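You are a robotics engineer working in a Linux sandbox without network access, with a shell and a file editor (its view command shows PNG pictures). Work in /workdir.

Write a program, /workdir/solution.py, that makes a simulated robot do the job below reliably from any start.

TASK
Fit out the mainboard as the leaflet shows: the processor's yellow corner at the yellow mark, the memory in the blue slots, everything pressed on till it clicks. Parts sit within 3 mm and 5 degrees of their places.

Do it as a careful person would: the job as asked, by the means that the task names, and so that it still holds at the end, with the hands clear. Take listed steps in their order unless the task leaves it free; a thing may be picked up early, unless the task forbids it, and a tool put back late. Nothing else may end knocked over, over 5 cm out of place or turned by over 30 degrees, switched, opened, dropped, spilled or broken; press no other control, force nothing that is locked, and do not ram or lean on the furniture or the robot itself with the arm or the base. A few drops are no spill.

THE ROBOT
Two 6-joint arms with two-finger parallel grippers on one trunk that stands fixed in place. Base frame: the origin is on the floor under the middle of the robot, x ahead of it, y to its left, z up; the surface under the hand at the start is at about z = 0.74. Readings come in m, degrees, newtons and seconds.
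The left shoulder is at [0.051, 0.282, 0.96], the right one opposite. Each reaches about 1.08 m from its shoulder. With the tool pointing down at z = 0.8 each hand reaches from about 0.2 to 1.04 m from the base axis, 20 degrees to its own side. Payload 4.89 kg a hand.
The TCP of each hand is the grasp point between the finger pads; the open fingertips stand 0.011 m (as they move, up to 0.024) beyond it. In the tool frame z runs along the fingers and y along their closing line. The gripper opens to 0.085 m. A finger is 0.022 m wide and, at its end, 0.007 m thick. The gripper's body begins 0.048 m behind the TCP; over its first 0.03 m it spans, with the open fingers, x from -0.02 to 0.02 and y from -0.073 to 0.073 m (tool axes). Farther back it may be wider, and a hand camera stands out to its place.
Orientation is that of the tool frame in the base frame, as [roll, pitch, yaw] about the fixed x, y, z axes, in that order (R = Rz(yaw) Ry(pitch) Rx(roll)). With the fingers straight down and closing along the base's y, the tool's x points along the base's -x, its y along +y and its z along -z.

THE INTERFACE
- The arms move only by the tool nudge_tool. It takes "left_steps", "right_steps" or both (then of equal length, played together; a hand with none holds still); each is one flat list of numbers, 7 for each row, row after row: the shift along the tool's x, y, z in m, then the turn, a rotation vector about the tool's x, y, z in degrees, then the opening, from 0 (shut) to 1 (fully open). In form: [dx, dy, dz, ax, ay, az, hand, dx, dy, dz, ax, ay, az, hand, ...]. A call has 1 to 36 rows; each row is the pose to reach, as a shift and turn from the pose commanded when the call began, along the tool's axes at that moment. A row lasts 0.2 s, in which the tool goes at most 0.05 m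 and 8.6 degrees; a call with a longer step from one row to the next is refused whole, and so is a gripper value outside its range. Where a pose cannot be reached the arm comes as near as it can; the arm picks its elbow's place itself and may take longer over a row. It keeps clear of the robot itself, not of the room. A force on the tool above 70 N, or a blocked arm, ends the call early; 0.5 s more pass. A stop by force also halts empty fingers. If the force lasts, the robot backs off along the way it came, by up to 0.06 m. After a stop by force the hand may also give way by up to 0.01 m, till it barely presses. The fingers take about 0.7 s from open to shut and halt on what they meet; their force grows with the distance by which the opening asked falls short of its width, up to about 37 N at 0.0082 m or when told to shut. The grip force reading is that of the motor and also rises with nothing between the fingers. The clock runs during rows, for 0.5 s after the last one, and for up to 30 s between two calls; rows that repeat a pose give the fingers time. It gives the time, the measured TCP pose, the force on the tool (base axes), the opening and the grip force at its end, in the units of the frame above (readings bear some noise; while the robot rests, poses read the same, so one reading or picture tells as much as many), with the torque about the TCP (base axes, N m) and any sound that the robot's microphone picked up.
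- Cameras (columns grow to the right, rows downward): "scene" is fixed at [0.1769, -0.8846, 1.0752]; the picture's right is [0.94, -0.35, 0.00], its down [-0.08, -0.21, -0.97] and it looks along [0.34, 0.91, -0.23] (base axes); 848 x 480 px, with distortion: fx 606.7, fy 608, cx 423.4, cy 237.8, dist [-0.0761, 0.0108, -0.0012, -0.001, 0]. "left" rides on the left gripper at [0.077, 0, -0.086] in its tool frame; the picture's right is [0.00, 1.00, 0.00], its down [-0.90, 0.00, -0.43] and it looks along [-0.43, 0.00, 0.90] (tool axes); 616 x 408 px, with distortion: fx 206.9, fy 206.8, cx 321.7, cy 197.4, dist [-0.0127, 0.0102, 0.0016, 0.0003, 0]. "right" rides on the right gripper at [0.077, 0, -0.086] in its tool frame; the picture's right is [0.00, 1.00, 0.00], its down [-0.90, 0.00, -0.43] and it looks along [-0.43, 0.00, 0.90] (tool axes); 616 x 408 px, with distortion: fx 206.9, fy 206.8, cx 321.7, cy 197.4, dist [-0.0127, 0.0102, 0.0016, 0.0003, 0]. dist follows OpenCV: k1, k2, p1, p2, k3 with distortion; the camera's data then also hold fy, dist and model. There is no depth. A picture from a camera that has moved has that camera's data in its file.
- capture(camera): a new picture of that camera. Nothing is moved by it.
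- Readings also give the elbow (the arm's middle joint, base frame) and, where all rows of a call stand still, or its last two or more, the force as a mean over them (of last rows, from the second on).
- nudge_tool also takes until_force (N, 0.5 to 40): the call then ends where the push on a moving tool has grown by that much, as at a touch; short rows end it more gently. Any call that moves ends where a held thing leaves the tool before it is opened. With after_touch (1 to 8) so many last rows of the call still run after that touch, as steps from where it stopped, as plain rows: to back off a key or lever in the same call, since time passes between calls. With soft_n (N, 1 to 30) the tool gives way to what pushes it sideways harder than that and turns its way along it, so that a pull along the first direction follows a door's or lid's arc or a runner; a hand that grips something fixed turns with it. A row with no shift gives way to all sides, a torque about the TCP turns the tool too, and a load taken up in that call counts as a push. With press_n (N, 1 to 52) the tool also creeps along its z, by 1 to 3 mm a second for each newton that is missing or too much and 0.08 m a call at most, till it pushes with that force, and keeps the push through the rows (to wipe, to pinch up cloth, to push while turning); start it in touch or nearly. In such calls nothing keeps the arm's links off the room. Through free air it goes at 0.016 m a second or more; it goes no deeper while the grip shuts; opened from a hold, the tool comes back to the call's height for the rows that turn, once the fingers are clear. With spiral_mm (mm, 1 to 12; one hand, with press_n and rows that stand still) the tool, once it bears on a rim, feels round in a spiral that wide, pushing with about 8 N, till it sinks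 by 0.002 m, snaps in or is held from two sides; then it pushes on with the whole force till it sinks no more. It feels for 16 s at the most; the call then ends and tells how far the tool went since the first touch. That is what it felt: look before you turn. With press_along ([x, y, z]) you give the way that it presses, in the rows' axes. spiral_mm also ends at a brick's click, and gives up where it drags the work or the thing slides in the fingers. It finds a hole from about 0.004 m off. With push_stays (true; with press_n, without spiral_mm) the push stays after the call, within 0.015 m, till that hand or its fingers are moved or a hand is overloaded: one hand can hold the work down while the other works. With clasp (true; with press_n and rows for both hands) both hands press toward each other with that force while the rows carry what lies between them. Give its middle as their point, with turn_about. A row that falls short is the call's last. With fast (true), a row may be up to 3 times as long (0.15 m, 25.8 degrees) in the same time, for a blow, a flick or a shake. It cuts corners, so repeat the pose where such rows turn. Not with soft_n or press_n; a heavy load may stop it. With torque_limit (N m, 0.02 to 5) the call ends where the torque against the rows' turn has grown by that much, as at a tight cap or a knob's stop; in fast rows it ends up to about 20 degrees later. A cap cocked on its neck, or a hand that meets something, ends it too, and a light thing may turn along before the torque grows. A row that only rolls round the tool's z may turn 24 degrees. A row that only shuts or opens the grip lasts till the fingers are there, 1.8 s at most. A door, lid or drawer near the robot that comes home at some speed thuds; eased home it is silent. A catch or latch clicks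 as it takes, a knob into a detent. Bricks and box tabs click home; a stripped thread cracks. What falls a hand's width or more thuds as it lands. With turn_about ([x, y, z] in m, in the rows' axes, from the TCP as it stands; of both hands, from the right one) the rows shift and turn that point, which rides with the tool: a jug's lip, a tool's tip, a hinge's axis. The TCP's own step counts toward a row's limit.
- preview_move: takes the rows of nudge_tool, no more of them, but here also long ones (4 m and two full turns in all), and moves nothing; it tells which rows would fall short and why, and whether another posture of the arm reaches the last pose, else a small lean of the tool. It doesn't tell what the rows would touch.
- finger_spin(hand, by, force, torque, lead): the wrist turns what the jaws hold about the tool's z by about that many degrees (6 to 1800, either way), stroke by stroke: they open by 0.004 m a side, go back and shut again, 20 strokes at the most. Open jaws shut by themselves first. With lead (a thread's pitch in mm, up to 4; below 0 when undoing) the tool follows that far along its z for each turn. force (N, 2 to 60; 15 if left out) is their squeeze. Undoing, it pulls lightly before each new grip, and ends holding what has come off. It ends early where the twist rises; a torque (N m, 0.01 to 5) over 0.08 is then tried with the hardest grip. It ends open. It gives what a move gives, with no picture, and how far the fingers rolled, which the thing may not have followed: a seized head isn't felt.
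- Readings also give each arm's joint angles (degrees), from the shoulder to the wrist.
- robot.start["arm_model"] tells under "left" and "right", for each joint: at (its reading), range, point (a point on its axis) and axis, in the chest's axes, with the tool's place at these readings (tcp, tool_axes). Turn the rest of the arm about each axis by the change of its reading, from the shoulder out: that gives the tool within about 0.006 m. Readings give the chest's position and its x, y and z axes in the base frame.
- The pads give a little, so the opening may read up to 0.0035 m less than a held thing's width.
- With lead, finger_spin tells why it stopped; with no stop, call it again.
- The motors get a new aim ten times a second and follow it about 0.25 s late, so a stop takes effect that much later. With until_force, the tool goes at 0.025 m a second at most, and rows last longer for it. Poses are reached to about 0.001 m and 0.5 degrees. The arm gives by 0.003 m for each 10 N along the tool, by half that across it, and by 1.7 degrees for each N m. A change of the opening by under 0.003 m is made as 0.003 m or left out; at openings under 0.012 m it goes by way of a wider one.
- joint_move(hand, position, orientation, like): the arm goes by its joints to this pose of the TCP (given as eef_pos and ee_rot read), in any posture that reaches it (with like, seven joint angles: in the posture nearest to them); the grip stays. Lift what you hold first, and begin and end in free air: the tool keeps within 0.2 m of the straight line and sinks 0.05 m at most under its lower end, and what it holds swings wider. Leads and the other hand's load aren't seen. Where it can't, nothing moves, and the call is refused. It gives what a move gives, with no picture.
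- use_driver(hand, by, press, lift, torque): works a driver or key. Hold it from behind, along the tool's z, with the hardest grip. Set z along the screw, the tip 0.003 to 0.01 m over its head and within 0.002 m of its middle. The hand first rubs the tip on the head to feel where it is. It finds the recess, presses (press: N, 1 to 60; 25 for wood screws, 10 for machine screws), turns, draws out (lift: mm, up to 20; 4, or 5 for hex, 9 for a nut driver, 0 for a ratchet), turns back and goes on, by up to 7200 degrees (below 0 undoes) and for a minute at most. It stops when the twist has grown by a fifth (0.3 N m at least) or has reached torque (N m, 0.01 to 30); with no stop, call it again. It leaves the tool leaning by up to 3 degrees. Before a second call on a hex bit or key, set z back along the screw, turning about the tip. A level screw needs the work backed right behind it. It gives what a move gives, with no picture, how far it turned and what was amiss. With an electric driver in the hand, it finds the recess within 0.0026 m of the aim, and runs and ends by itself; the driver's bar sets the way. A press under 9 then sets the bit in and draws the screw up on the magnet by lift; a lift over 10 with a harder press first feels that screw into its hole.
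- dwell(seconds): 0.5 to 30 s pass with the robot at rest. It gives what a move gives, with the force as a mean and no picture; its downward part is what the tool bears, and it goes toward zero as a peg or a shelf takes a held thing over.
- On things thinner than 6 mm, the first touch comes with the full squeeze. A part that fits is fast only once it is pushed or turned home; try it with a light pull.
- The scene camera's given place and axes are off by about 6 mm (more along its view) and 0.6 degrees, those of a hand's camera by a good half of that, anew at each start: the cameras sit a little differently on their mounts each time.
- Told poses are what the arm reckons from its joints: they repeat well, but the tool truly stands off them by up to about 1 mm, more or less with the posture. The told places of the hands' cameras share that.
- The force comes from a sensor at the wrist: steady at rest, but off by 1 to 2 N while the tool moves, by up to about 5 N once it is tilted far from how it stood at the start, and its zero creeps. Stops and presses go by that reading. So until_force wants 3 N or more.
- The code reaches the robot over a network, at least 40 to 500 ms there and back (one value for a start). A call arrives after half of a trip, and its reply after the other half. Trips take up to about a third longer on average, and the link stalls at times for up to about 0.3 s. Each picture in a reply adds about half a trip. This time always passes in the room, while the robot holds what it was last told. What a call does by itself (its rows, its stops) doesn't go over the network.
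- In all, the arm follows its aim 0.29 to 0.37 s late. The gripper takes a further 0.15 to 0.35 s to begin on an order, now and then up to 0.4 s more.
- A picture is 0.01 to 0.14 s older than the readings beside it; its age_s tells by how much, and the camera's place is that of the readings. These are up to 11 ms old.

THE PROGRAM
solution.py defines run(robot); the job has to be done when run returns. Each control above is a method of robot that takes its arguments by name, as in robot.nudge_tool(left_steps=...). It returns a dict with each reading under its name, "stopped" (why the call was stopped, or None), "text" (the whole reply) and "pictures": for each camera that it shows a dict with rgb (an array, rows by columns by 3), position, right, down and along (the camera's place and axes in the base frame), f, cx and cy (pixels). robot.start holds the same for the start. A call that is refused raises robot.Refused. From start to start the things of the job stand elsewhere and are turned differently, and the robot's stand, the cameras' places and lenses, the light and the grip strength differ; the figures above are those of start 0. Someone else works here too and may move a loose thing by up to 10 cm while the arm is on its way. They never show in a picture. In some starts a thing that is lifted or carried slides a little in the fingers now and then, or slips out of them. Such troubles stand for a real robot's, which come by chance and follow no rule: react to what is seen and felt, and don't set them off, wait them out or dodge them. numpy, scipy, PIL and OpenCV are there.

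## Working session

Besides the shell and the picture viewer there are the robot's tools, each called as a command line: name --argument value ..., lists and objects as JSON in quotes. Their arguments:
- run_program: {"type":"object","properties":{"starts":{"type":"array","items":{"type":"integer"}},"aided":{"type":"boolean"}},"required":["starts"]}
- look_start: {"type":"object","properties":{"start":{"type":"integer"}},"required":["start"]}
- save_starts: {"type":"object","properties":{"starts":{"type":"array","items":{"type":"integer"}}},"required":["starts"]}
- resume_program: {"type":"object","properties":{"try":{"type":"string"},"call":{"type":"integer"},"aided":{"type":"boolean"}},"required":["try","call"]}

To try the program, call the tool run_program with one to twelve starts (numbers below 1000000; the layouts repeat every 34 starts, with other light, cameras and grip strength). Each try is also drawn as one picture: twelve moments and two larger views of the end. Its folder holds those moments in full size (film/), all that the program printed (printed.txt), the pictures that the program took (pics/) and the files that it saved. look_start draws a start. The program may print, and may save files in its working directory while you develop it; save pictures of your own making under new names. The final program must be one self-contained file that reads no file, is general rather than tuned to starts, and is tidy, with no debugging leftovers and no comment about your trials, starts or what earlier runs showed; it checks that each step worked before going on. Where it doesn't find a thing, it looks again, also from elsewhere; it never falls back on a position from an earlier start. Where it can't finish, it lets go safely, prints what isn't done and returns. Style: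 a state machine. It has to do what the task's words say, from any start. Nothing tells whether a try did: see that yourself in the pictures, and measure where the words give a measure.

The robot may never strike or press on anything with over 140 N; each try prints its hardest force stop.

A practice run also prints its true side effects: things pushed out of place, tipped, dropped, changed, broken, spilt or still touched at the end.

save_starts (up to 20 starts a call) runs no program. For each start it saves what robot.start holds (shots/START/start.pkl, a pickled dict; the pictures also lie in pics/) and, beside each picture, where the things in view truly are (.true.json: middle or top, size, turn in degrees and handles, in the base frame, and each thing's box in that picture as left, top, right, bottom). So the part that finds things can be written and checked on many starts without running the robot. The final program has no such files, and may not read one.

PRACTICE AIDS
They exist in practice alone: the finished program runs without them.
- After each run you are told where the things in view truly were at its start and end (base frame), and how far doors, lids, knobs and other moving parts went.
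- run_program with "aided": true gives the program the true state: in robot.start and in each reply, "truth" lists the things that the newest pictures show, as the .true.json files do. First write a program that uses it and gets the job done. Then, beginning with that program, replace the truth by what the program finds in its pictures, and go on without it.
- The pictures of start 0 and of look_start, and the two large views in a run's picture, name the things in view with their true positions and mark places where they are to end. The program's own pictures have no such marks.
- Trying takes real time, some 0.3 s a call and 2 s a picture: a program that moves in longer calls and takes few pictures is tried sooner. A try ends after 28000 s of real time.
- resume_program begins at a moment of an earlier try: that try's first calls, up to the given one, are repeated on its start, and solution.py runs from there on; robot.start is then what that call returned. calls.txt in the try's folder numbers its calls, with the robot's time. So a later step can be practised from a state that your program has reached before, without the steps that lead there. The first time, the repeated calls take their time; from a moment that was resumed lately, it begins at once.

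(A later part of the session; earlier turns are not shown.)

```bash
cd /workdir; ls; ls dev dev/src; wc -l dev/src/*.py; diff -r /tmp/src_before12 dev/src
```

```text
dev
pics
runs
shots
solution.py
start0
dev:
I.npy
Z.npy
_tmp.py
ba.pkl
ba.py
base0.py
build.py
cal6.py
coinx.py
core.py
crop.py
dbg.py
drops.py
edit.py
ev.py
ev1.py
ev2.py
ev3.py
frame.py
geo.py
harness.py
hts.py
late.py
marks.npy
marks.py
mem.py
memx.py
memy.py
mk
mkresume.py
mock.py
mont.py
nat.py
nom.py
py
q.py
quick.py
r5l.pkl
r6.pkl
r7l.pkl
resume.py
rg
rk.py
sab.py
sh
side.py
slips.py
src
st.py
sv.py
sweep.py
t_err.py
t_model.py
t_phys.py
t_survey.py
tab.py
tilts.py
tr
trace.py
viz.py

dev/src:
a_geometry.py
b1_models.py
b2_marks.py
c1_vision.py
c2_search.py
d_hand.py
e_board.py
f_bench.py
g_plan.py
h_job.py
   361 dev/src/a_geometry.py
   230 dev/src/b1_models.py
    22 dev/src/b2_marks.py
   272 dev/src/c1_vision.py
   264 dev/src/c2_search.py
   208 dev/src/d_hand.py
    68 dev/src/e_board.py
   112 dev/src/f_bench.py
   235 dev/src/g_plan.py
   647 dev/src/h_job.py
  2419 total
diff -r /tmp/src_before12/c1_vision.py dev/src/c1_vision.py
40c40,47
<         self.pose, self.hands = pose, hands
---
>         self.pose, self.hands, self.white = pose, hands, 255 * np.float32(gains)
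> 
>     def deepen(self):
>         """Makes faint shades stand out where the picture is bleached by too much light."""
>         shade = self.white - self.rgb
>         deepest = cv2.blur(cv2.dilate(shade.max(2), np.ones((21, 21))), (11, 11))
>         if self.white.max() < 1.12 * TABLE_GREY:
>             self.rgb = self.white - shade * np.clip(70 / deepest.clip(1), 1, 8)[..., None]
diff -r /tmp/src_before12/g_plan.py dev/src/g_plan.py
17c17
< def grasps_of(kind):
---
> def grasps_of(kind, deeper=0):
19c19
<     grasps, part = [], [Body(kind.shape, shift())]
---
>     grasps, part, best = [], [Body(kind.shape, shift())], kind.grips[0]
21c21
<         best = kind.grips[0]
---
>         grip = grip._replace(depth=grip.depth + deeper)
diff -r /tmp/src_before12/h_job.py dev/src/h_job.py
31a32
>     TURN_OVER = auto()
50c51
<         self.first_views, self.origins, self.unreviewed = [], {}, []
---
>         self.first_views, self.origins, self.unreviewed, self.flaws = [], {}, [], []
53c54
<         self.setbacks = self.pushes = self.tugs = 0
---
>         self.setbacks = self.pushes = self.tugs = self.turnovers = 0
154c155
<         self.setbacks = self.pushes = self.tugs = 0
---
>         self.setbacks = self.pushes = self.tugs = self.turnovers = 0
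236c237
<             views.append(hand.look())
---
>             views.append(self.look_for_part(hand))
238a240,245
>     def look_for_part(self, hand):
>         view = hand.look()
>         if self.part.kind.leaning:
>             view.deepen()
>         return view
> 
274c281,283
<         self.route = plan_route(bench, part, self.seat, self.holds(grasps_of(part.kind)))
---
>         # A disc that leans is less surely seen, and is taken deeper.
>         deeper = 2.2 if part.kind.leaning and tilt_of(part.pose) > 8 else 0
>         self.route = plan_route(bench, part, self.seat, self.holds(grasps_of(part.kind, deeper)))
335c344,345
<         fit = refine(shape, pose, [hand.look()], others, doubt((0.25, 0.5, 0.05), 0.1, hand.pose), (2, 1))
---
>         fit = refine(shape, pose, [self.look_for_part(hand)], others,
>                      doubt((0.25, 0.5, 0.05), 0.1, hand.pose), (2, 1))
503,504d512
<         if kind.clicks and hand.clicks == clicks and not (kind.sunken and self.pushes > 2):
<             raise Setback('it does not click')
506,507c514,521
<         distance, angle = apart(refine(kind.shape, seat, [view], others, RESTING).pose, seat)
<         if not -3 < max(heights) < 0.7 or distance > 2 or angle > 3:
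---
>         fit = refine(kind.shape, seat, [view], others, RESTING)
>         distance, angle = apart(fit.pose, seat)
>         in_place = -3 < max(heights) < 0.7 and distance <= 2
>         if kind.clicks:
>             if kind.sunken and in_place and fit.quality > kind.quality:
>                 return State.TURN_OVER
>             raise Setback('it does not click')
>         if not in_place or angle > 3:
510a525,550
>     def turn_over(self):
>         """Lifts out a disc that went into its holder with no click, since it is the wrong way up."""
>         part, bench, kind = self.part, self.bench, self.part.kind
>         width, thickness = kind.grips[0].width, 2 * kind.shape.middle[Z]
>         pinch = Grasp(shift(z=thickness - 1.2 + fingertip(width)), width)
>         site = Site(self.seat @ kind.turns, [3.5], bench.things(part))
>         choices = cheapest(self.holds([pinch]), [site])
>         self.pushes, self.turnovers = 0, self.turnovers + 1
>         if not choices or self.turnovers > 4:
>             self.flaws.append(f'the {kind.name} lies in its holder but has not clicked')
>             return self.tick_off()
>         (_, hand, _, pose, opening), = choices[0]
>         bench.rest(hand.other)
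>         hand.opening = opening
>         bench.travel(hand, shift(z=25) @ pose @ pinch.hold)
>         hand.settle(shift(z=10) @ inv(register(hand.look(), bench.board)) @ pose @ pinch.hold)
>         if hand.feel(16, TOUCH):
>             hand.play([shift(z=-1) @ hand.pose] * 2)    # the fingertips are to brush the rim
>         hand.grip(0)
>         if abs(hand.width - width) > 2.2:
>             raise Setback('the fingers do not get hold of it')
>         part.pose = hand.pose @ inv(pinch.hold) @ shift(z=thickness) @ turn('x', 180)
>         part.hand_to(hand)
>         hand.draw(30, PULL)
>         return self.next_leg()
> 
533c573
<             print(f'the {part.kind.name} still leans by {lean:.0f} degrees')
---
>             self.flaws.append(f'the {part.kind.name} still leans by {lean:.0f} degrees')
598c638
<             print('not fitted:', ', '.join(kind.name for kind, _ in self.todo))
---
>             self.flaws.append('not fitted: ' + ', '.join(kind.name for kind, _ in self.todo))
600,602c640,642
<             print('not seen to stand upright:', ', '.join(part.kind.name for part in self.unreviewed))
<         else:
<             print('the mainboard is fitted out')
---
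>             self.flaws.append('not seen to stand upright: '
>                               + ', '.join(part.kind.name for part in self.unreviewed))
>         print('\n'.join(self.flaws) or 'the mainboard is fitted out')
```

```bash
cd /workdir; cat dev/src/h_job.py
```

```text
# ---------------------------------------------------------------------------------- the job

TOUCH, NUDGE, PULL = 5, 9, 30    # newtons
PRESSES, PUSHES = (14, 21, 28), (22, 34)    # newtons, with a part in the fingers and under them
# Hand poses over the board (the left hand's; the right's are mirrored): place, roll, pitch, yaw.
CALIBRATION_POSES = [(30, 0, 90, 20, 0, 0), (20, 30, 75, 0, 0, 60), (10, 0, 80, 0, 0, 0),
                     (20, -30, 75, 0, 0, -60), (0, 0, 90, 0, -20, 0), (30, -10, 85, -30, 0, 0)]
SURVEY_PLACES = [(-133, 130), (7, 150), (127, 150), (127, 320), (7, 320), (-133, 320)]
BENCH_REACH = (350, 480)    # how far from the board things are looked for
# Where around its seat a part that does not go in is tried.
FEELERS = [(0, 0), (0.9, 0), (-0.9, 0), (0, 0.9), (0, -0.9)]
LIMP = 1.3    # so much wider than a part, the fingers stop squeezing but do not move
LEAN = 3.2    # degrees; a seated part that leans more is straightened
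RESTING, FIXED = doubt((8, 8, 0.25), (0.2, 0.2, 15)), doubt(0.05, 0.05)


class State(Enum):
    FIND_BOARD = auto()
    CALIBRATE = auto()
    SURVEY = auto()
    CHOOSE = auto()
    LOCATE = auto()
    SEARCH = auto()
    PICK = auto()
    SLIDE_OUT = auto()
    MEASURE = auto()
    SET_DOWN = auto()
    LAY_DOWN = auto()
    HAND_OVER = auto()
    INSERT = auto()
    PUSH_HOME = auto()
    TURN_OVER = auto()
    REVIEW = auto()
    STRAIGHTEN = auto()
    RECOVER = auto()
    FINISH = auto()
    DONE = auto()


class Job:
    """The state machine: each state is a method that does its step and names the next state."""

    PATIENCE = 12    # setbacks that are borne on one part

    def __init__(self, robot):
        # A fit that breaks down on a poor picture is a setback like any other.
        self.troubles = (Setback, robot.Refused, ValueError, cv2.error)
        self.bench = Bench(robot)
        self.todo = [(kind, seat) for kind in KINDS for seat in kind.seats]
        self.part = self.seat = self.route = self.source = None
        self.first_views, self.origins, self.unreviewed, self.flaws = [], {}, [], []
        # For the part in work: the grasps tried, where it was shoved, and where it was felt not to be.
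        self.tried, self.shoved, self.vacant = [], [], []
        self.setbacks = self.pushes = self.tugs = self.turnovers = 0

    def run(self):
        state = State.FIND_BOARD
        while state is not State.DONE:
            try:
                state = getattr(self, state.name.lower())()
            except self.troubles as trouble:
                print(f'{self.part.kind.name if self.part else "survey"}, {state.name}: {trouble}')
                self.setbacks += 1
                state = State.RECOVER if self.setbacks <= self.PATIENCE else State.FINISH

    # -- getting to know the bench

    def find_board(self):
        bench, views = self.bench, []
        for hand in bench.hands:
            hand.move(shift(z=max(1070 - spot(hand.pose)[Z], 0)) @ hand.pose)
        for x, y in ((520, 230), (680, 200), (420, 160), (600, 330)):
            for hand in bench.hands:
                hand.move(shift(x + 15 * self.setbacks, hand.outward * y, 1070))
            views = views[-2:] + [hand.look() for hand in bench.hands]
            fits = search(BOARD, views, [], (600, 0, bench.table), 350, attitudes())
            if fits and fits[0].quality > 0.13:
                bench.board = levelled(fits[0].pose)
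                bench.fixtures, bench.parts = [Body(BOARD, bench.board)], []
                return State.CALIBRATE
        raise Setback('the mainboard is not in sight')

    def calibrate(self):
        """Measures each camera's mount on the board, and ties both arms to the board."""
        bench = self.bench
        for hand in bench.hands:
            bench.rest(hand.other)
            views = []
            for pose in np.multiply(CALIBRATION_POSES, [1, hand.outward] * 3):
                pose = bench.board @ shift(*pose[:3]) @ turn('xyz', pose[3:])
                bench.travel(hand, bench.viewpoint(hand, pose))
                views.append(hand.look())
            mount, board = calibrate(views, bench.board)
            if hand is bench.hands[0]:
                bench.board = board
            hand.mount, hand.frame = hand.mount @ mount, bench.board @ inv(board) @ hand.frame
        bench.table = spot(bench.board)[Z] - BOARD_HEIGHT
        bench.fixtures = [Body(BOARD, bench.board)]
        return State.SURVEY

    def overview(self, offset=(0, 0, 0)):
        """Pictures of the whole bench."""
        bench, views = self.bench, []
        for hand in bench.hands[::-1]:
            bench.rest(hand.other)
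            hand.opening = SPAN
            for x, y in SURVEY_PLACES:
                pose = bench.board @ shift(x, hand.outward * y, 185) @ shift(*offset)
                bench.travel(hand, bench.viewpoint(hand, pose))
                views.append(hand.look())
        return views

    def survey(self):
        """Finds the leaflet, the racks with their parts, and the parts that lie loose."""
        racked = {kind for rack in RACKS for kind, _ in rack.stock}
        missing = [LEAFLET, *RACKS[::-1], *(kind for kind, _ in self.todo if kind not in racked)]
        for offset in ((0, 0, 0), (-50, 60, -20), (-25, -60, 30)):
            views = self.overview(offset)
            self.first_views = self.first_views if any(offset) else views
            missing = [thing for thing in missing if not self.discover(thing, views)]
            if not missing:
                self.origins = {part: part.body for part in self.bench.parts}
                return State.CHOOSE
        raise Setback('some things are not in sight')

    def discover(self, thing, views):
        bench = self.bench
        centre = spot(bench.board, (0, 0, -BOARD_HEIGHT))
        reach, ways, least = BENCH_REACH, attitudes(), 0.23
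        if thing is LEAFLET:
            shape, centre, reach = LEAFLET_FOOT, centre + [270, 0, 0], (140, 350)
            ways = [way for way in ways if abs(yaw_of(way)) < 40]
        elif thing in RACKS:
            shape = thing.stocked
        else:
            shape, least = thing.shape, thing.quality
            ways = attitudes(max(thing.symmetry, thing.lookalikes))
        fits = search(shape, views, bench.things(), centre, reach, ways)
        if not fits or fits[0].quality < least:
            return False
        pose = shift(*spot(fits[0].pose)[:2], bench.table) @ turn('z', yaw_of(fits[0].pose))
        if thing is LEAFLET:
            bench.fixtures.append(Body(LEAFLET, pose))
        elif thing in RACKS:
            bench.fixtures.append(Body(thing.shape, pose))
            bench.parts += [Part(kind, pose @ shift(*place)) for kind, place in thing.stock]
        else:
            bench.parts.append(Part(thing, right_way_round(thing, pose, views, bench.things())))
        return True

    # -- finding the next part

    def choose(self):
        self.tried, self.shoved, self.vacant = [], [], []
        self.setbacks = self.pushes = self.tugs = self.turnovers = 0
        if not self.todo:
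            return State.REVIEW if self.unreviewed else State.FINISH
        kind, place = self.todo[0]
        self.seat = self.bench.board @ shift(*place)
        self.part = min((part for part in self.bench.parts if part.kind is kind and not part.seated),
                        key=lambda part: norm(part.middle - spot(self.seat)))
        self.source = self.part.pose
        return State.LOCATE

    def locate(self):
        """Takes a close look at the part where it is thought to be."""
        part, kind = self.part, self.part.kind
        fit = self.inspect(part.pose)
        miss = apart(fit.pose, part.pose, kind.shape.middle)[0]
        undisturbed = miss < 4 and not self.setbacks
        if miss > 17 or fit.quality < kind.quality * (0.7 if undisturbed else 1):
            return State.SEARCH
        return self.found_at(fit.pose)

    def search(self):
        """Looks for a part that was moved or has fallen, by what has changed since the survey."""
        bench, kind = self.bench, self.part.kind
        gone = [body for part, body in self.origins.items() if part.seated or part is self.part]
        known = [body for body in gone if spot(body.pose)[Z] > bench.table + 10]
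        known += [part.body for part in bench.parts if part.seated]
        changes = Changes(self.first_views, self.overview(), bench.table + 12, bench.things(self.part),
                          gone, known, self.origins[self.part])
        best = Fit(None, 0)
        for guess in self.guesses(changes):
            fit = self.inspect(guess)
            plain = kind.stands and tilt_of(fit.pose) < 3 and fit.quality > 1.3 * kind.quality
            best = max(best, fit if plain else changes.weighed(kind.shape, fit), key=quality)
            if best.quality > kind.quality:
                break
        if best.quality < 0.6 * kind.quality:
            raise Setback('it is not in sight')
        return self.found_at(best.pose)

    def guesses(self, changes):
        """Poses that a lost part may have: where something is new, along its way, or anywhere."""
        bench, part, kind = self.bench, self.part, self.part.kind
        centre = spot(bench.board, (0, 0, -BOARD_HEIGHT))

        def finds(views, place, reach, fallen=True):
            fit = search_part(kind, views, bench.things(part), (*place[:2], bench.table), reach,
                              fallen and changes)
            return [fit.pose] * int(fit.quality > 0.55 * kind.quality)

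        hints = list(changes.places(lattice(BENCH_REACH, 4) + centre, 4 + self.setbacks))
        hints.insert(1 if self.tried else 0, part.middle)
        for place in hints:
            yield from finds(self.look_around(place), place, 30 + kind.shape.radius)
        for place in (part.middle, spot(self.source), spot(bench.board, (SOCKET_X, 0, 15))):
            views = self.look_around(place, 90, 140 - 5 * self.setbacks)
            yield from finds(views, place, 60)
            yield from finds(views, place, 140)
        yield from finds(changes.views, centre, BENCH_REACH, fallen=not kind.stands)

    def found_at(self, pose):
        self.part.pose = pose
        return State.PUSH_HOME if self.at_seat() and self.pushes < 3 else State.PICK

    def inspect(self, guess):
        """The part's pose near a guess, from close pictures."""
        kind = self.part.kind
        views = self.look_around(spot(guess, kind.shape.middle), kind.spread)
        fit, others = self.fit_at(guess, views), self.bench.things(self.part)
        twins = [body.pose for body in others if body.shape is kind.shape]
        if (any(apart(pose, fit.pose, kind.shape.middle)[0] < 3 for pose in twins + self.vacant)
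                or not (kind.may_rest(fit.pose) and has_room(kind.shape, fit.pose, others, 4.5))):
            return Fit(fit.pose, 0)
        return Fit(right_way_round(kind, fit.pose, views, others), fit.quality)

    def look_around(self, point, spread=55, height=85):
        """Pictures of a place from three sides, by the nearer hand."""
        bench, views = self.bench, []
        hand = bench.nearer_hand(point)
        bench.rest(hand.other)
        hand.opening = SPAN
        for x, y in (40 + spread / 2, spread), (40 + spread / 2, -spread), (50 - spread, 0):
            bench.travel(hand, bench.viewpoint(hand, shift(*point + [x, hand.outward * y, height])))
            views.append(self.look_for_part(hand))
        return views

    def look_for_part(self, hand):
        view = hand.look()
        if self.part.kind.leaning:
            view.deepen()
        return view

    def fit_at(self, guess, views):
        """Fits the part near a guess; as resting flat unless the pictures clearly say no."""
        shape, guise, others = self.part.kind.shape, self.part.kind.guise, self.bench.things(self.part)
        free = max((refine(*guise(guess @ alias), views, others) for alias in self.part.kind.aliases),
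                   key=quality)
        beside = shift(*step_between(guess, free.pose, shape.middle)[:2]) @ guess
        starts = [bedded(shape, pose, others) for pose in (guess, beside, free.pose)]
        fits = [refine(*guise(pose), views, others, RESTING) for pose in starts] + [free]
        trust = 1.3 if apart(starts[0], guess)[1] < 12 else 1.12
        return fits[np.argmax(np.multiply([fit.quality for fit in fits], (trust, trust, 1.12, 1)))]

    def seat_for(self, pose):
        """The seat, turned so as to be nearest to a pose of the part."""
        return min(self.seat @ self.part.kind.turns, key=lambda seat: apart(seat, pose)[1])

    def at_seat(self):
        """Whether the part is so close to its seat that it can be pressed home from there."""
        part, seat = self.part, self.seat_for(self.part.pose)
        offset, play = spot(part.pose) - spot(seat), 6 if part.kind.sunken else 2.5
        return (norm(offset[:2]) < play and offset[Z] < part.kind.catch + 2
                and apart(seat, part.pose)[1] < 2.5 * play)

    # -- taking it

    def holds(self, grasps):
        """Pairs of hand and grasp; the farther hand and grasps that have failed cost more."""
        holds, nearer = [], self.bench.nearer_hand(self.part.middle)
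        for grasp in grasps:
            cost = grasp.cost + sum(1.0 + 0.7 * np.allclose(grasp.hold[:3, :3], old.hold[:3, :3], atol=0.1)
                                    for old in self.tried[1:] if abs(old.width - grasp.width) < 1)
            holds += [(hand, grasp._replace(cost=cost + (hand is not nearer))) for hand in self.bench.hands]
        return holds

    def pick(self):
        part, bench, at_seat = self.part, self.bench, self.at_seat()
        # A disc that leans is less surely seen, and is taken deeper.
        deeper = 2.2 if part.kind.leaning and tilt_of(part.pose) > 8 else 0
        self.route = plan_route(bench, part, self.seat, self.holds(grasps_of(part.kind, deeper)))
        if not self.route and sum(old.askew for old in self.tried) < 2 + 2 * len(self.shoved):
            self.route = plan_fetch(part.body, bench.things(part), self.holds(askew_grasps(part)),
                                    GRAZING if self.jams() else LEAST_GAP)
        if not self.route:
            return State.SLIDE_OUT
        stand = self.route.start
        self.source = part.pose = stand.pose
        self.tried.append(stand.grasp)
        if len(self.tried) > self.PATIENCE:
            return State.FINISH
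        bench.rest(stand.hand.other)
        self.aim(stand)
        self.seize(stand)
        # A loose part that did not come along the last time may be wedged; a twist frees it.
        twist = 15 * (-1) ** self.tugs if self.tugs and part.kind.stands and not at_seat else 0
        self.tugs += 1
        if not stand.hand.draw(30, PULL, twist):
            part.hand_to(None)
            if not at_seat:
                raise Setback('it does not come free')
            self.let_go(stand.hand, stand.opening)
            return self.tick_off()
< truncated lines 306-342 >
...t(z=APPROACH))
        shape, pose = part.kind.guise(part.pose)
        fit = refine(shape, pose, [self.look_for_part(hand)], others,
                     doubt((0.25, 0.5, 0.05), 0.1, hand.pose), (2, 1))
        if fit.quality < 0.4 * part.kind.quality and not part.holder and self.setbacks < 2:
            raise Setback('it is no longer where it was seen')
        if apart(fit.pose, pose)[0] < 2:
            part.pose = fit.pose @ inv(pose) @ part.pose
        hand.settle(part.pose @ stand.grasp.hold @ shift(z=APPROACH))

    def seize(self, stand):
        hand, grasp, kind = stand.hand, stand.grasp, self.part.kind
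        target = self.part.pose @ grasp.hold
        deeper = Body(gripper(grasp.width), target @ shift(z=-6))
        scant = grasp.scant and not self.part.holder and clearance(
            deeper, [part.body for part in self.bench.parts if part is not self.part], 1) > 0
        if hand.feel(APPROACH + 6 * scant, TOUCH, -target[:3, Z], slow=14 + 6 * scant):
            if spot(inv(target) @ hand.pose)[Z] > 2.5:
                raise Setback('the fingers met something on their way')
            # The fingertips advance as they shut; around a thin part they are to brush the ground.
            advance = fingertip(grasp.width) - fingertip(stand.opening)
            hand.play([shift(z=-1.5 if scant else advance + 0.3) @ hand.pose] * 2)
        hand.grip(0)
        widths = [grip.width for grip in kind.grips] if kind.sunken else [grasp.width]
        fitting = grasp.askew or min(widths) - 2.2 < hand.width < max(widths) + 2.6
        if hand.width < 0.5 or not fitting:
            raise Setback(f'the fingers closed to {hand.width:.1f} mm instead of {grasp.width:.1f} mm')
        self.part.hand_to(hand)

    def measure(self):
        """Holds the part over the board, where both cameras see how it sits in the fingers."""
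        part, bench = self.part, self.bench
        hand, shape, side = part.holder, part.kind.shape, -part.holder.outward
        station = bench.board @ shift(-65, 0, 105)
        facing = turn('z', side * (35 if hand.width < 15 and shape.radius > 40 else 55))
        pose = station @ facing @ shift(*-spot(part.place, shape.middle))
        while not bench.is_free(hand, pose, pose, 12) and pose[Z, 3] < bench.table + 300:
            station, pose = shift(z=15) @ station, shift(z=15) @ pose
        bench.travel(hand, pose)
        hand.other.opening = 15
        beside = station @ shift(40, side * 100, -15) @ turn('x', -side * 40) @ shift(z=fingertip(0))
        while (not bench.is_free(hand.other, shift(z=60) @ beside, beside, 5)
               and apart(beside, station)[0] < 220):
            beside = shift(y=side * 15, z=4) @ beside
        bench.travel(hand.other, beside)
        views = [hand.look(), hand.other.look()]
        held = register(views[0], bench.board) @ hand.pose
        register(views[1], bench.board)
        bench.rest(hand.other)
        fit = fit_in_hand(part.kind, held, part.place, views)
        if fit.quality < 0.6 * part.kind.quality:
            return State.LAY_DOWN
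        part.place = inv(held) @ right_way_round(part.kind, fit.pose, views, [])
        return self.next_leg()

    def next_leg(self):
        """Plans on from the way in which the part now sits in the fingers."""
        part, hand = self.part, self.part.holder
        self.route = plan_route(self.bench, part, self.seat, [(hand, Grasp(inv(part.place), hand.width))])
        if not self.route.goal:
            return State.LAY_DOWN
        if self.route.final:
            return State.INSERT
        return State.HAND_OVER if self.route.taker else State.SET_DOWN

    # -- changing the grasp

    def set_down(self):
        goal = self.route.goal
        self.bench.travel(goal.hand, shift(z=45) @ goal.pose @ goal.grasp.hold)
        if not goal.hand.feel(53, TOUCH):
            raise Setback('it does not meet the table')
        self.let_go(goal.hand, goal.opening)
        self.source = self.part.pose = goal.pose
        return State.LOCATE

    def lay_down(self):
        """Puts whatever the hand holds on a bare spot of the table, whichever way up."""
        part, hand = self.part, self.part.holder
        self.bench.rest(hand.other)
        # A lying part is easiest to take up when its top points at the robot.
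        heading = -np.degrees(np.arctan2(-part.place[Y, Z], 0.1 - part.place[X, Z]))
        patch = free_patch(self.bench, part) @ turn('z', np.clip(heading, -110, 110))
        self.bench.travel(hand, shift(z=140) @ patch @ shift(*-spot(part.place, part.kind.shape.middle)[:2]))
        hand.move(shift(z=30 - fall_height(part.kind.shape, part.pose, self.bench.things(part))) @ hand.pose)
        hand.feel(50, TOUCH, slow=36)
        self.let_go(hand, hand.width + 14)
        self.source = part.pose
        return State.LOCATE

    def hand_over(self):
        giver, taker = self.route.goal, self.route.taker
        self.bench.travel(giver.hand, giver.pose @ giver.grasp.hold)
        taker.hand.opening = taker.opening
        self.bench.travel(taker.hand, self.part.pose @ taker.grasp.hold @ shift(z=2 * APPROACH))
        taker.hand.move(self.part.pose @ taker.grasp.hold @ shift(z=APPROACH))
        self.aim(taker)
        self.seize(taker)
        self.let_go(giver.hand, giver.opening, 2 * APPROACH)
        self.bench.rest(giver.hand)
        return State.MEASURE

    @staticmethod
    def let_go(hand, opening, distance=APPROACH):
        if hand.load:
            sunken = hand.load.kind.sunken
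            hand.load.hand_to(None)
            if sunken:
                hand.grip(hand.width + 0.8)    # the pads guide it down
        hand.grip(opening)
        hand.withdraw(distance)

    # -- fitting it

    def insert(self):
        """Lowers the part into its seat and, where the fingers have room, presses it home."""
        part, goal = self.part, self.route.goal
        hand, kind = goal.hand, part.kind
        seated = shift(z=-kind.catch) @ goal.pose
        self.bench.travel(hand, shift(z=kind.rim + 16) @ seated @ goal.grasp.hold)
        home = inv(register(hand.look(), self.bench.board)) @ seated @ goal.grasp.hold
        level, clicks = spot(home)[Z], hand.clicks
        for x, y in FEELERS if self.setbacks else FEELERS[:1]:
            hand.settle(shift(x, y, kind.rim + 9) @ home)
            if not hand.feel(kind.rim + 17, TOUCH if kind.sunken else NUDGE):
                raise Setback('it does not meet its seat')
            height = spot(hand.pose)[Z] - level
            if hand.clicks > clicks:
                break
            if height < kind.catch + 1.5:
                if kind.sunken:
                    hand.settle(shift(x, y, height + 0.6) @ home)
                    break
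                if (hand.press(level, PRESSES if kind.clicks else PRESSES[:1])
                        or spot(hand.pose)[Z] - level < max(height - 2, kind.catch - 2, 1)):
                    break
            hand.move(shift(z=8) @ hand.pose)
        else:
            raise Setback(f'it stands {height:.1f} mm above its seat')
        clicked = kind.clicks and hand.clicks > clicks
        self.let_go(hand, hand.width + LIMP if clicked and kind.crowded else goal.opening)
        self.source = part.pose = seated
        return self.tick_off() if clicked else State.PUSH_HOME

    def push_home(self):
        """Presses the part on with the shut fingers; where no click is due, touch and sight decide."""
        part, bench, kind = self.part, self.bench, self.part.kind
        hand = min(bench.hands, key=lambda hand: norm(spot(hand.pose) - part.middle))
        seat, others = self.seat_for(part.pose), bench.things(part)
        offset = step_between(seat, part.pose, kind.shape.middle)[:2] * kind.sunken
        clicks, heights = hand.clicks, []
        self.pushes += 1
        bench.rest(hand.other)
        hand.grip(0)
        for x, y in kind.push_at:
            home = pushing_pose(hand, Body(kind.shape, seat), (x, y, 0), others)
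            level = spot(home)[Z]
            bench.travel(hand, shift(*offset, kind.rim + 6) @ home)
            if hand.feel(kind.rim + 12, TOUCH) and kind.sunken and self.pushes > 1:
                hand.rub(-offset, self.pushes - 0.5)
                hand.feel(8, TOUCH)
            if spot(hand.pose)[Z] - level < (kind.catch + 2 if kind.clicks else 1):
                hand.press(level, PUSHES if kind.clicks else PRESSES[-1:])
            heights.append(spot(hand.pose)[Z] - level)
            hand.move(shift(z=APPROACH) @ home)
            if kind.clicks and hand.clicks > clicks:
                return self.tick_off()
        if kind.sunken and max(heights) < -1.6:
            self.vacant.append(seat)
            raise Setback('its seat is empty')
        view = hand.look()
        register(view, bench.board)
        fit = refine(kind.shape, seat, [view], others, RESTING)
        distance, angle = apart(fit.pose, seat)
        in_place = -3 < max(heights) < 0.7 and distance <= 2
        if kind.clicks:
            if kind.sunken and in_place and fit.quality > kind.quality:
                return State.TURN_OVER
            raise Setback('it does not click')
        if not in_place or angle > 3:
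            raise Setback(f'it is {max(heights):.1f} mm above and {distance:.1f} mm beside its place')
        return self.tick_off()

    def turn_over(self):
        """Lifts out a disc that went into its holder with no click, since it is the wrong way up."""
        part, bench, kind = self.part, self.bench, self.part.kind
        width, thickness = kind.grips[0].width, 2 * kind.shape.middle[Z]
        pinch = Grasp(shift(z=thickness - 1.2 + fingertip(width)), width)
        site = Site(self.seat @ kind.turns, [3.5], bench.things(part))
        choices = cheapest(self.holds([pinch]), [site])
        self.pushes, self.turnovers = 0, self.turnovers + 1
        if not choices or self.turnovers > 4:
            self.flaws.append(f'the {kind.name} lies in its holder but has not clicked')
            return self.tick_off()
        (_, hand, _, pose, opening), = choices[0]
        bench.rest(hand.other)
        hand.opening = opening
        bench.travel(hand, shift(z=25) @ pose @ pinch.hold)
        hand.settle(shift(z=10) @ inv(register(hand.look(), bench.board)) @ pose @ pinch.hold)
        if hand.feel(16, TOUCH):
            hand.play([shift(z=-1) @ hand.pose] * 2)    # the fingertips are to brush the rim
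        hand.grip(0)
        if abs(hand.width - width) > 2.2:
            raise Setback('the fingers do not get hold of it')
        part.pose = hand.pose @ inv(pinch.hold) @ shift(z=thickness) @ turn('x', 180)
        part.hand_to(hand)
        hand.draw(30, PULL)
        return self.next_leg()

    def tick_off(self):
        self.part.pose, self.part.seated = self.seat_for(self.part.pose), True
        self.todo.pop(0)
        if self.part.kind.crest is not None:
            self.unreviewed.append(self.part)
        return State.CHOOSE

    # -- looking it all over

    def review(self):
        """Looks whether a seated part that has play in its slot has come to lean."""
        part = self.part = self.unreviewed[0]
        views, others = self.look_around(part.middle, 40), self.bench.things(part)
        for view in views:
            register(view, self.bench.board)
        axis = 'y' if abs(yaw_of(part.kind.crest)) > 45 else 'x'
        fit = max((refine(part.kind.shape, part.pose @ turn(axis, angle), views, others, FIXED, (1,))
                   for angle in sorted(np.linspace(-12, 12, 49), key=abs)), key=quality)
        lean, self.source = apart(fit.pose, part.pose)[1], fit.pose
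        if lean > LEAN and self.pushes < 3:
            return State.STRAIGHTEN
        if lean > LEAN:
            self.flaws.append(f'the {part.kind.name} still leans by {lean:.0f} degrees')
        self.unreviewed.pop(0)
        return State.CHOOSE

    def straighten(self):
        """Pinches the top edge of the leaning part and draws it upright."""
        part, bench = self.part, self.bench
        upright = part.pose @ part.kind.crest
        offset = shift(*step_between(upright, self.source @ part.kind.crest)[:3])
        pinches = [Grasp(turn('z', flip) @ shift(z=fingertip(3) - 4.5), 3) for flip in (0, 180)]
        site = Site([offset @ upright], SLACKS[2:], bench.things(part), GRAZING)
        self.pushes += 1
        for (_, hand, grasp, _, opening), in cheapest(self.holds(pinches), [site]):
            bench.rest(hand.other)
            hand.opening = opening
            bench.travel(hand, shift(z=25) @ offset @ upright @ grasp.hold)
            home = inv(register(hand.look(), bench.board)) @ upright @ grasp.hold
            hand.settle(shift(z=12) @ offset @ home)
            if hand.feel(12, TOUCH):
                break
            hand.grip(0)
            hand.settle(home)
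            self.let_go(hand, hand.width + 6)
            return State.REVIEW
        raise Setback('it leans, and the fingers do not get around its top')

    # -- when things go wrong, and at the end

    def back_off(self):
        """Takes the empty hands off whatever they may touch."""
        for hand in self.bench.hands:
            if not hand.load and spot(hand.pose)[Z] < self.bench.table + 240:
                self.let_go(hand, max(hand.opening, hand.width + 5 * (hand.opening == 0)))
                hand.feel(25, NUDGE, (0, 0, 1), slow=0)

    def recover(self):
        """Takes the part up again from wherever it is now."""
        part = self.part
        self.back_off()
        if not part:
            return State.FIND_BOARD
        if part.seated:
            return State.REVIEW
        if part.holder:
            self.bench.rest(part.holder.other)
            part.holder.draw(25, PULL)
            return State.MEASURE
        if norm(step_between(part.pose, self.source)[:2]) < 3:
            part.pose = self.source
        else:
            drop = fall_height(part.kind.shape, part.pose, self.bench.things(part))
            part.pose = shift(z=-drop) @ part.pose
        return State.LOCATE

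    def finish(self):
        """Lets go of what is still held, takes the hands clear and tells what is left undone."""
        for hand in sorted(self.bench.hands, key=lambda hand: bool(hand.load)):
            try:
                self.back_off()
                if hand.load:
                    self.lay_down()
                self.bench.rest(hand)
            except self.troubles as trouble:
                print(f'the {hand.side} hand stays where it is: {trouble}')
        if self.todo:
            self.flaws.append('not fitted: ' + ', '.join(kind.name for kind, _ in self.todo))
        elif self.unreviewed:
            self.flaws.append('not seen to stand upright: '
                              + ', '.join(part.kind.name for part in self.unreviewed))
        print('\n'.join(self.flaws) or 'the mainboard is fitted out')
        return State.DONE


def run(robot):
    Job(robot).run()
```

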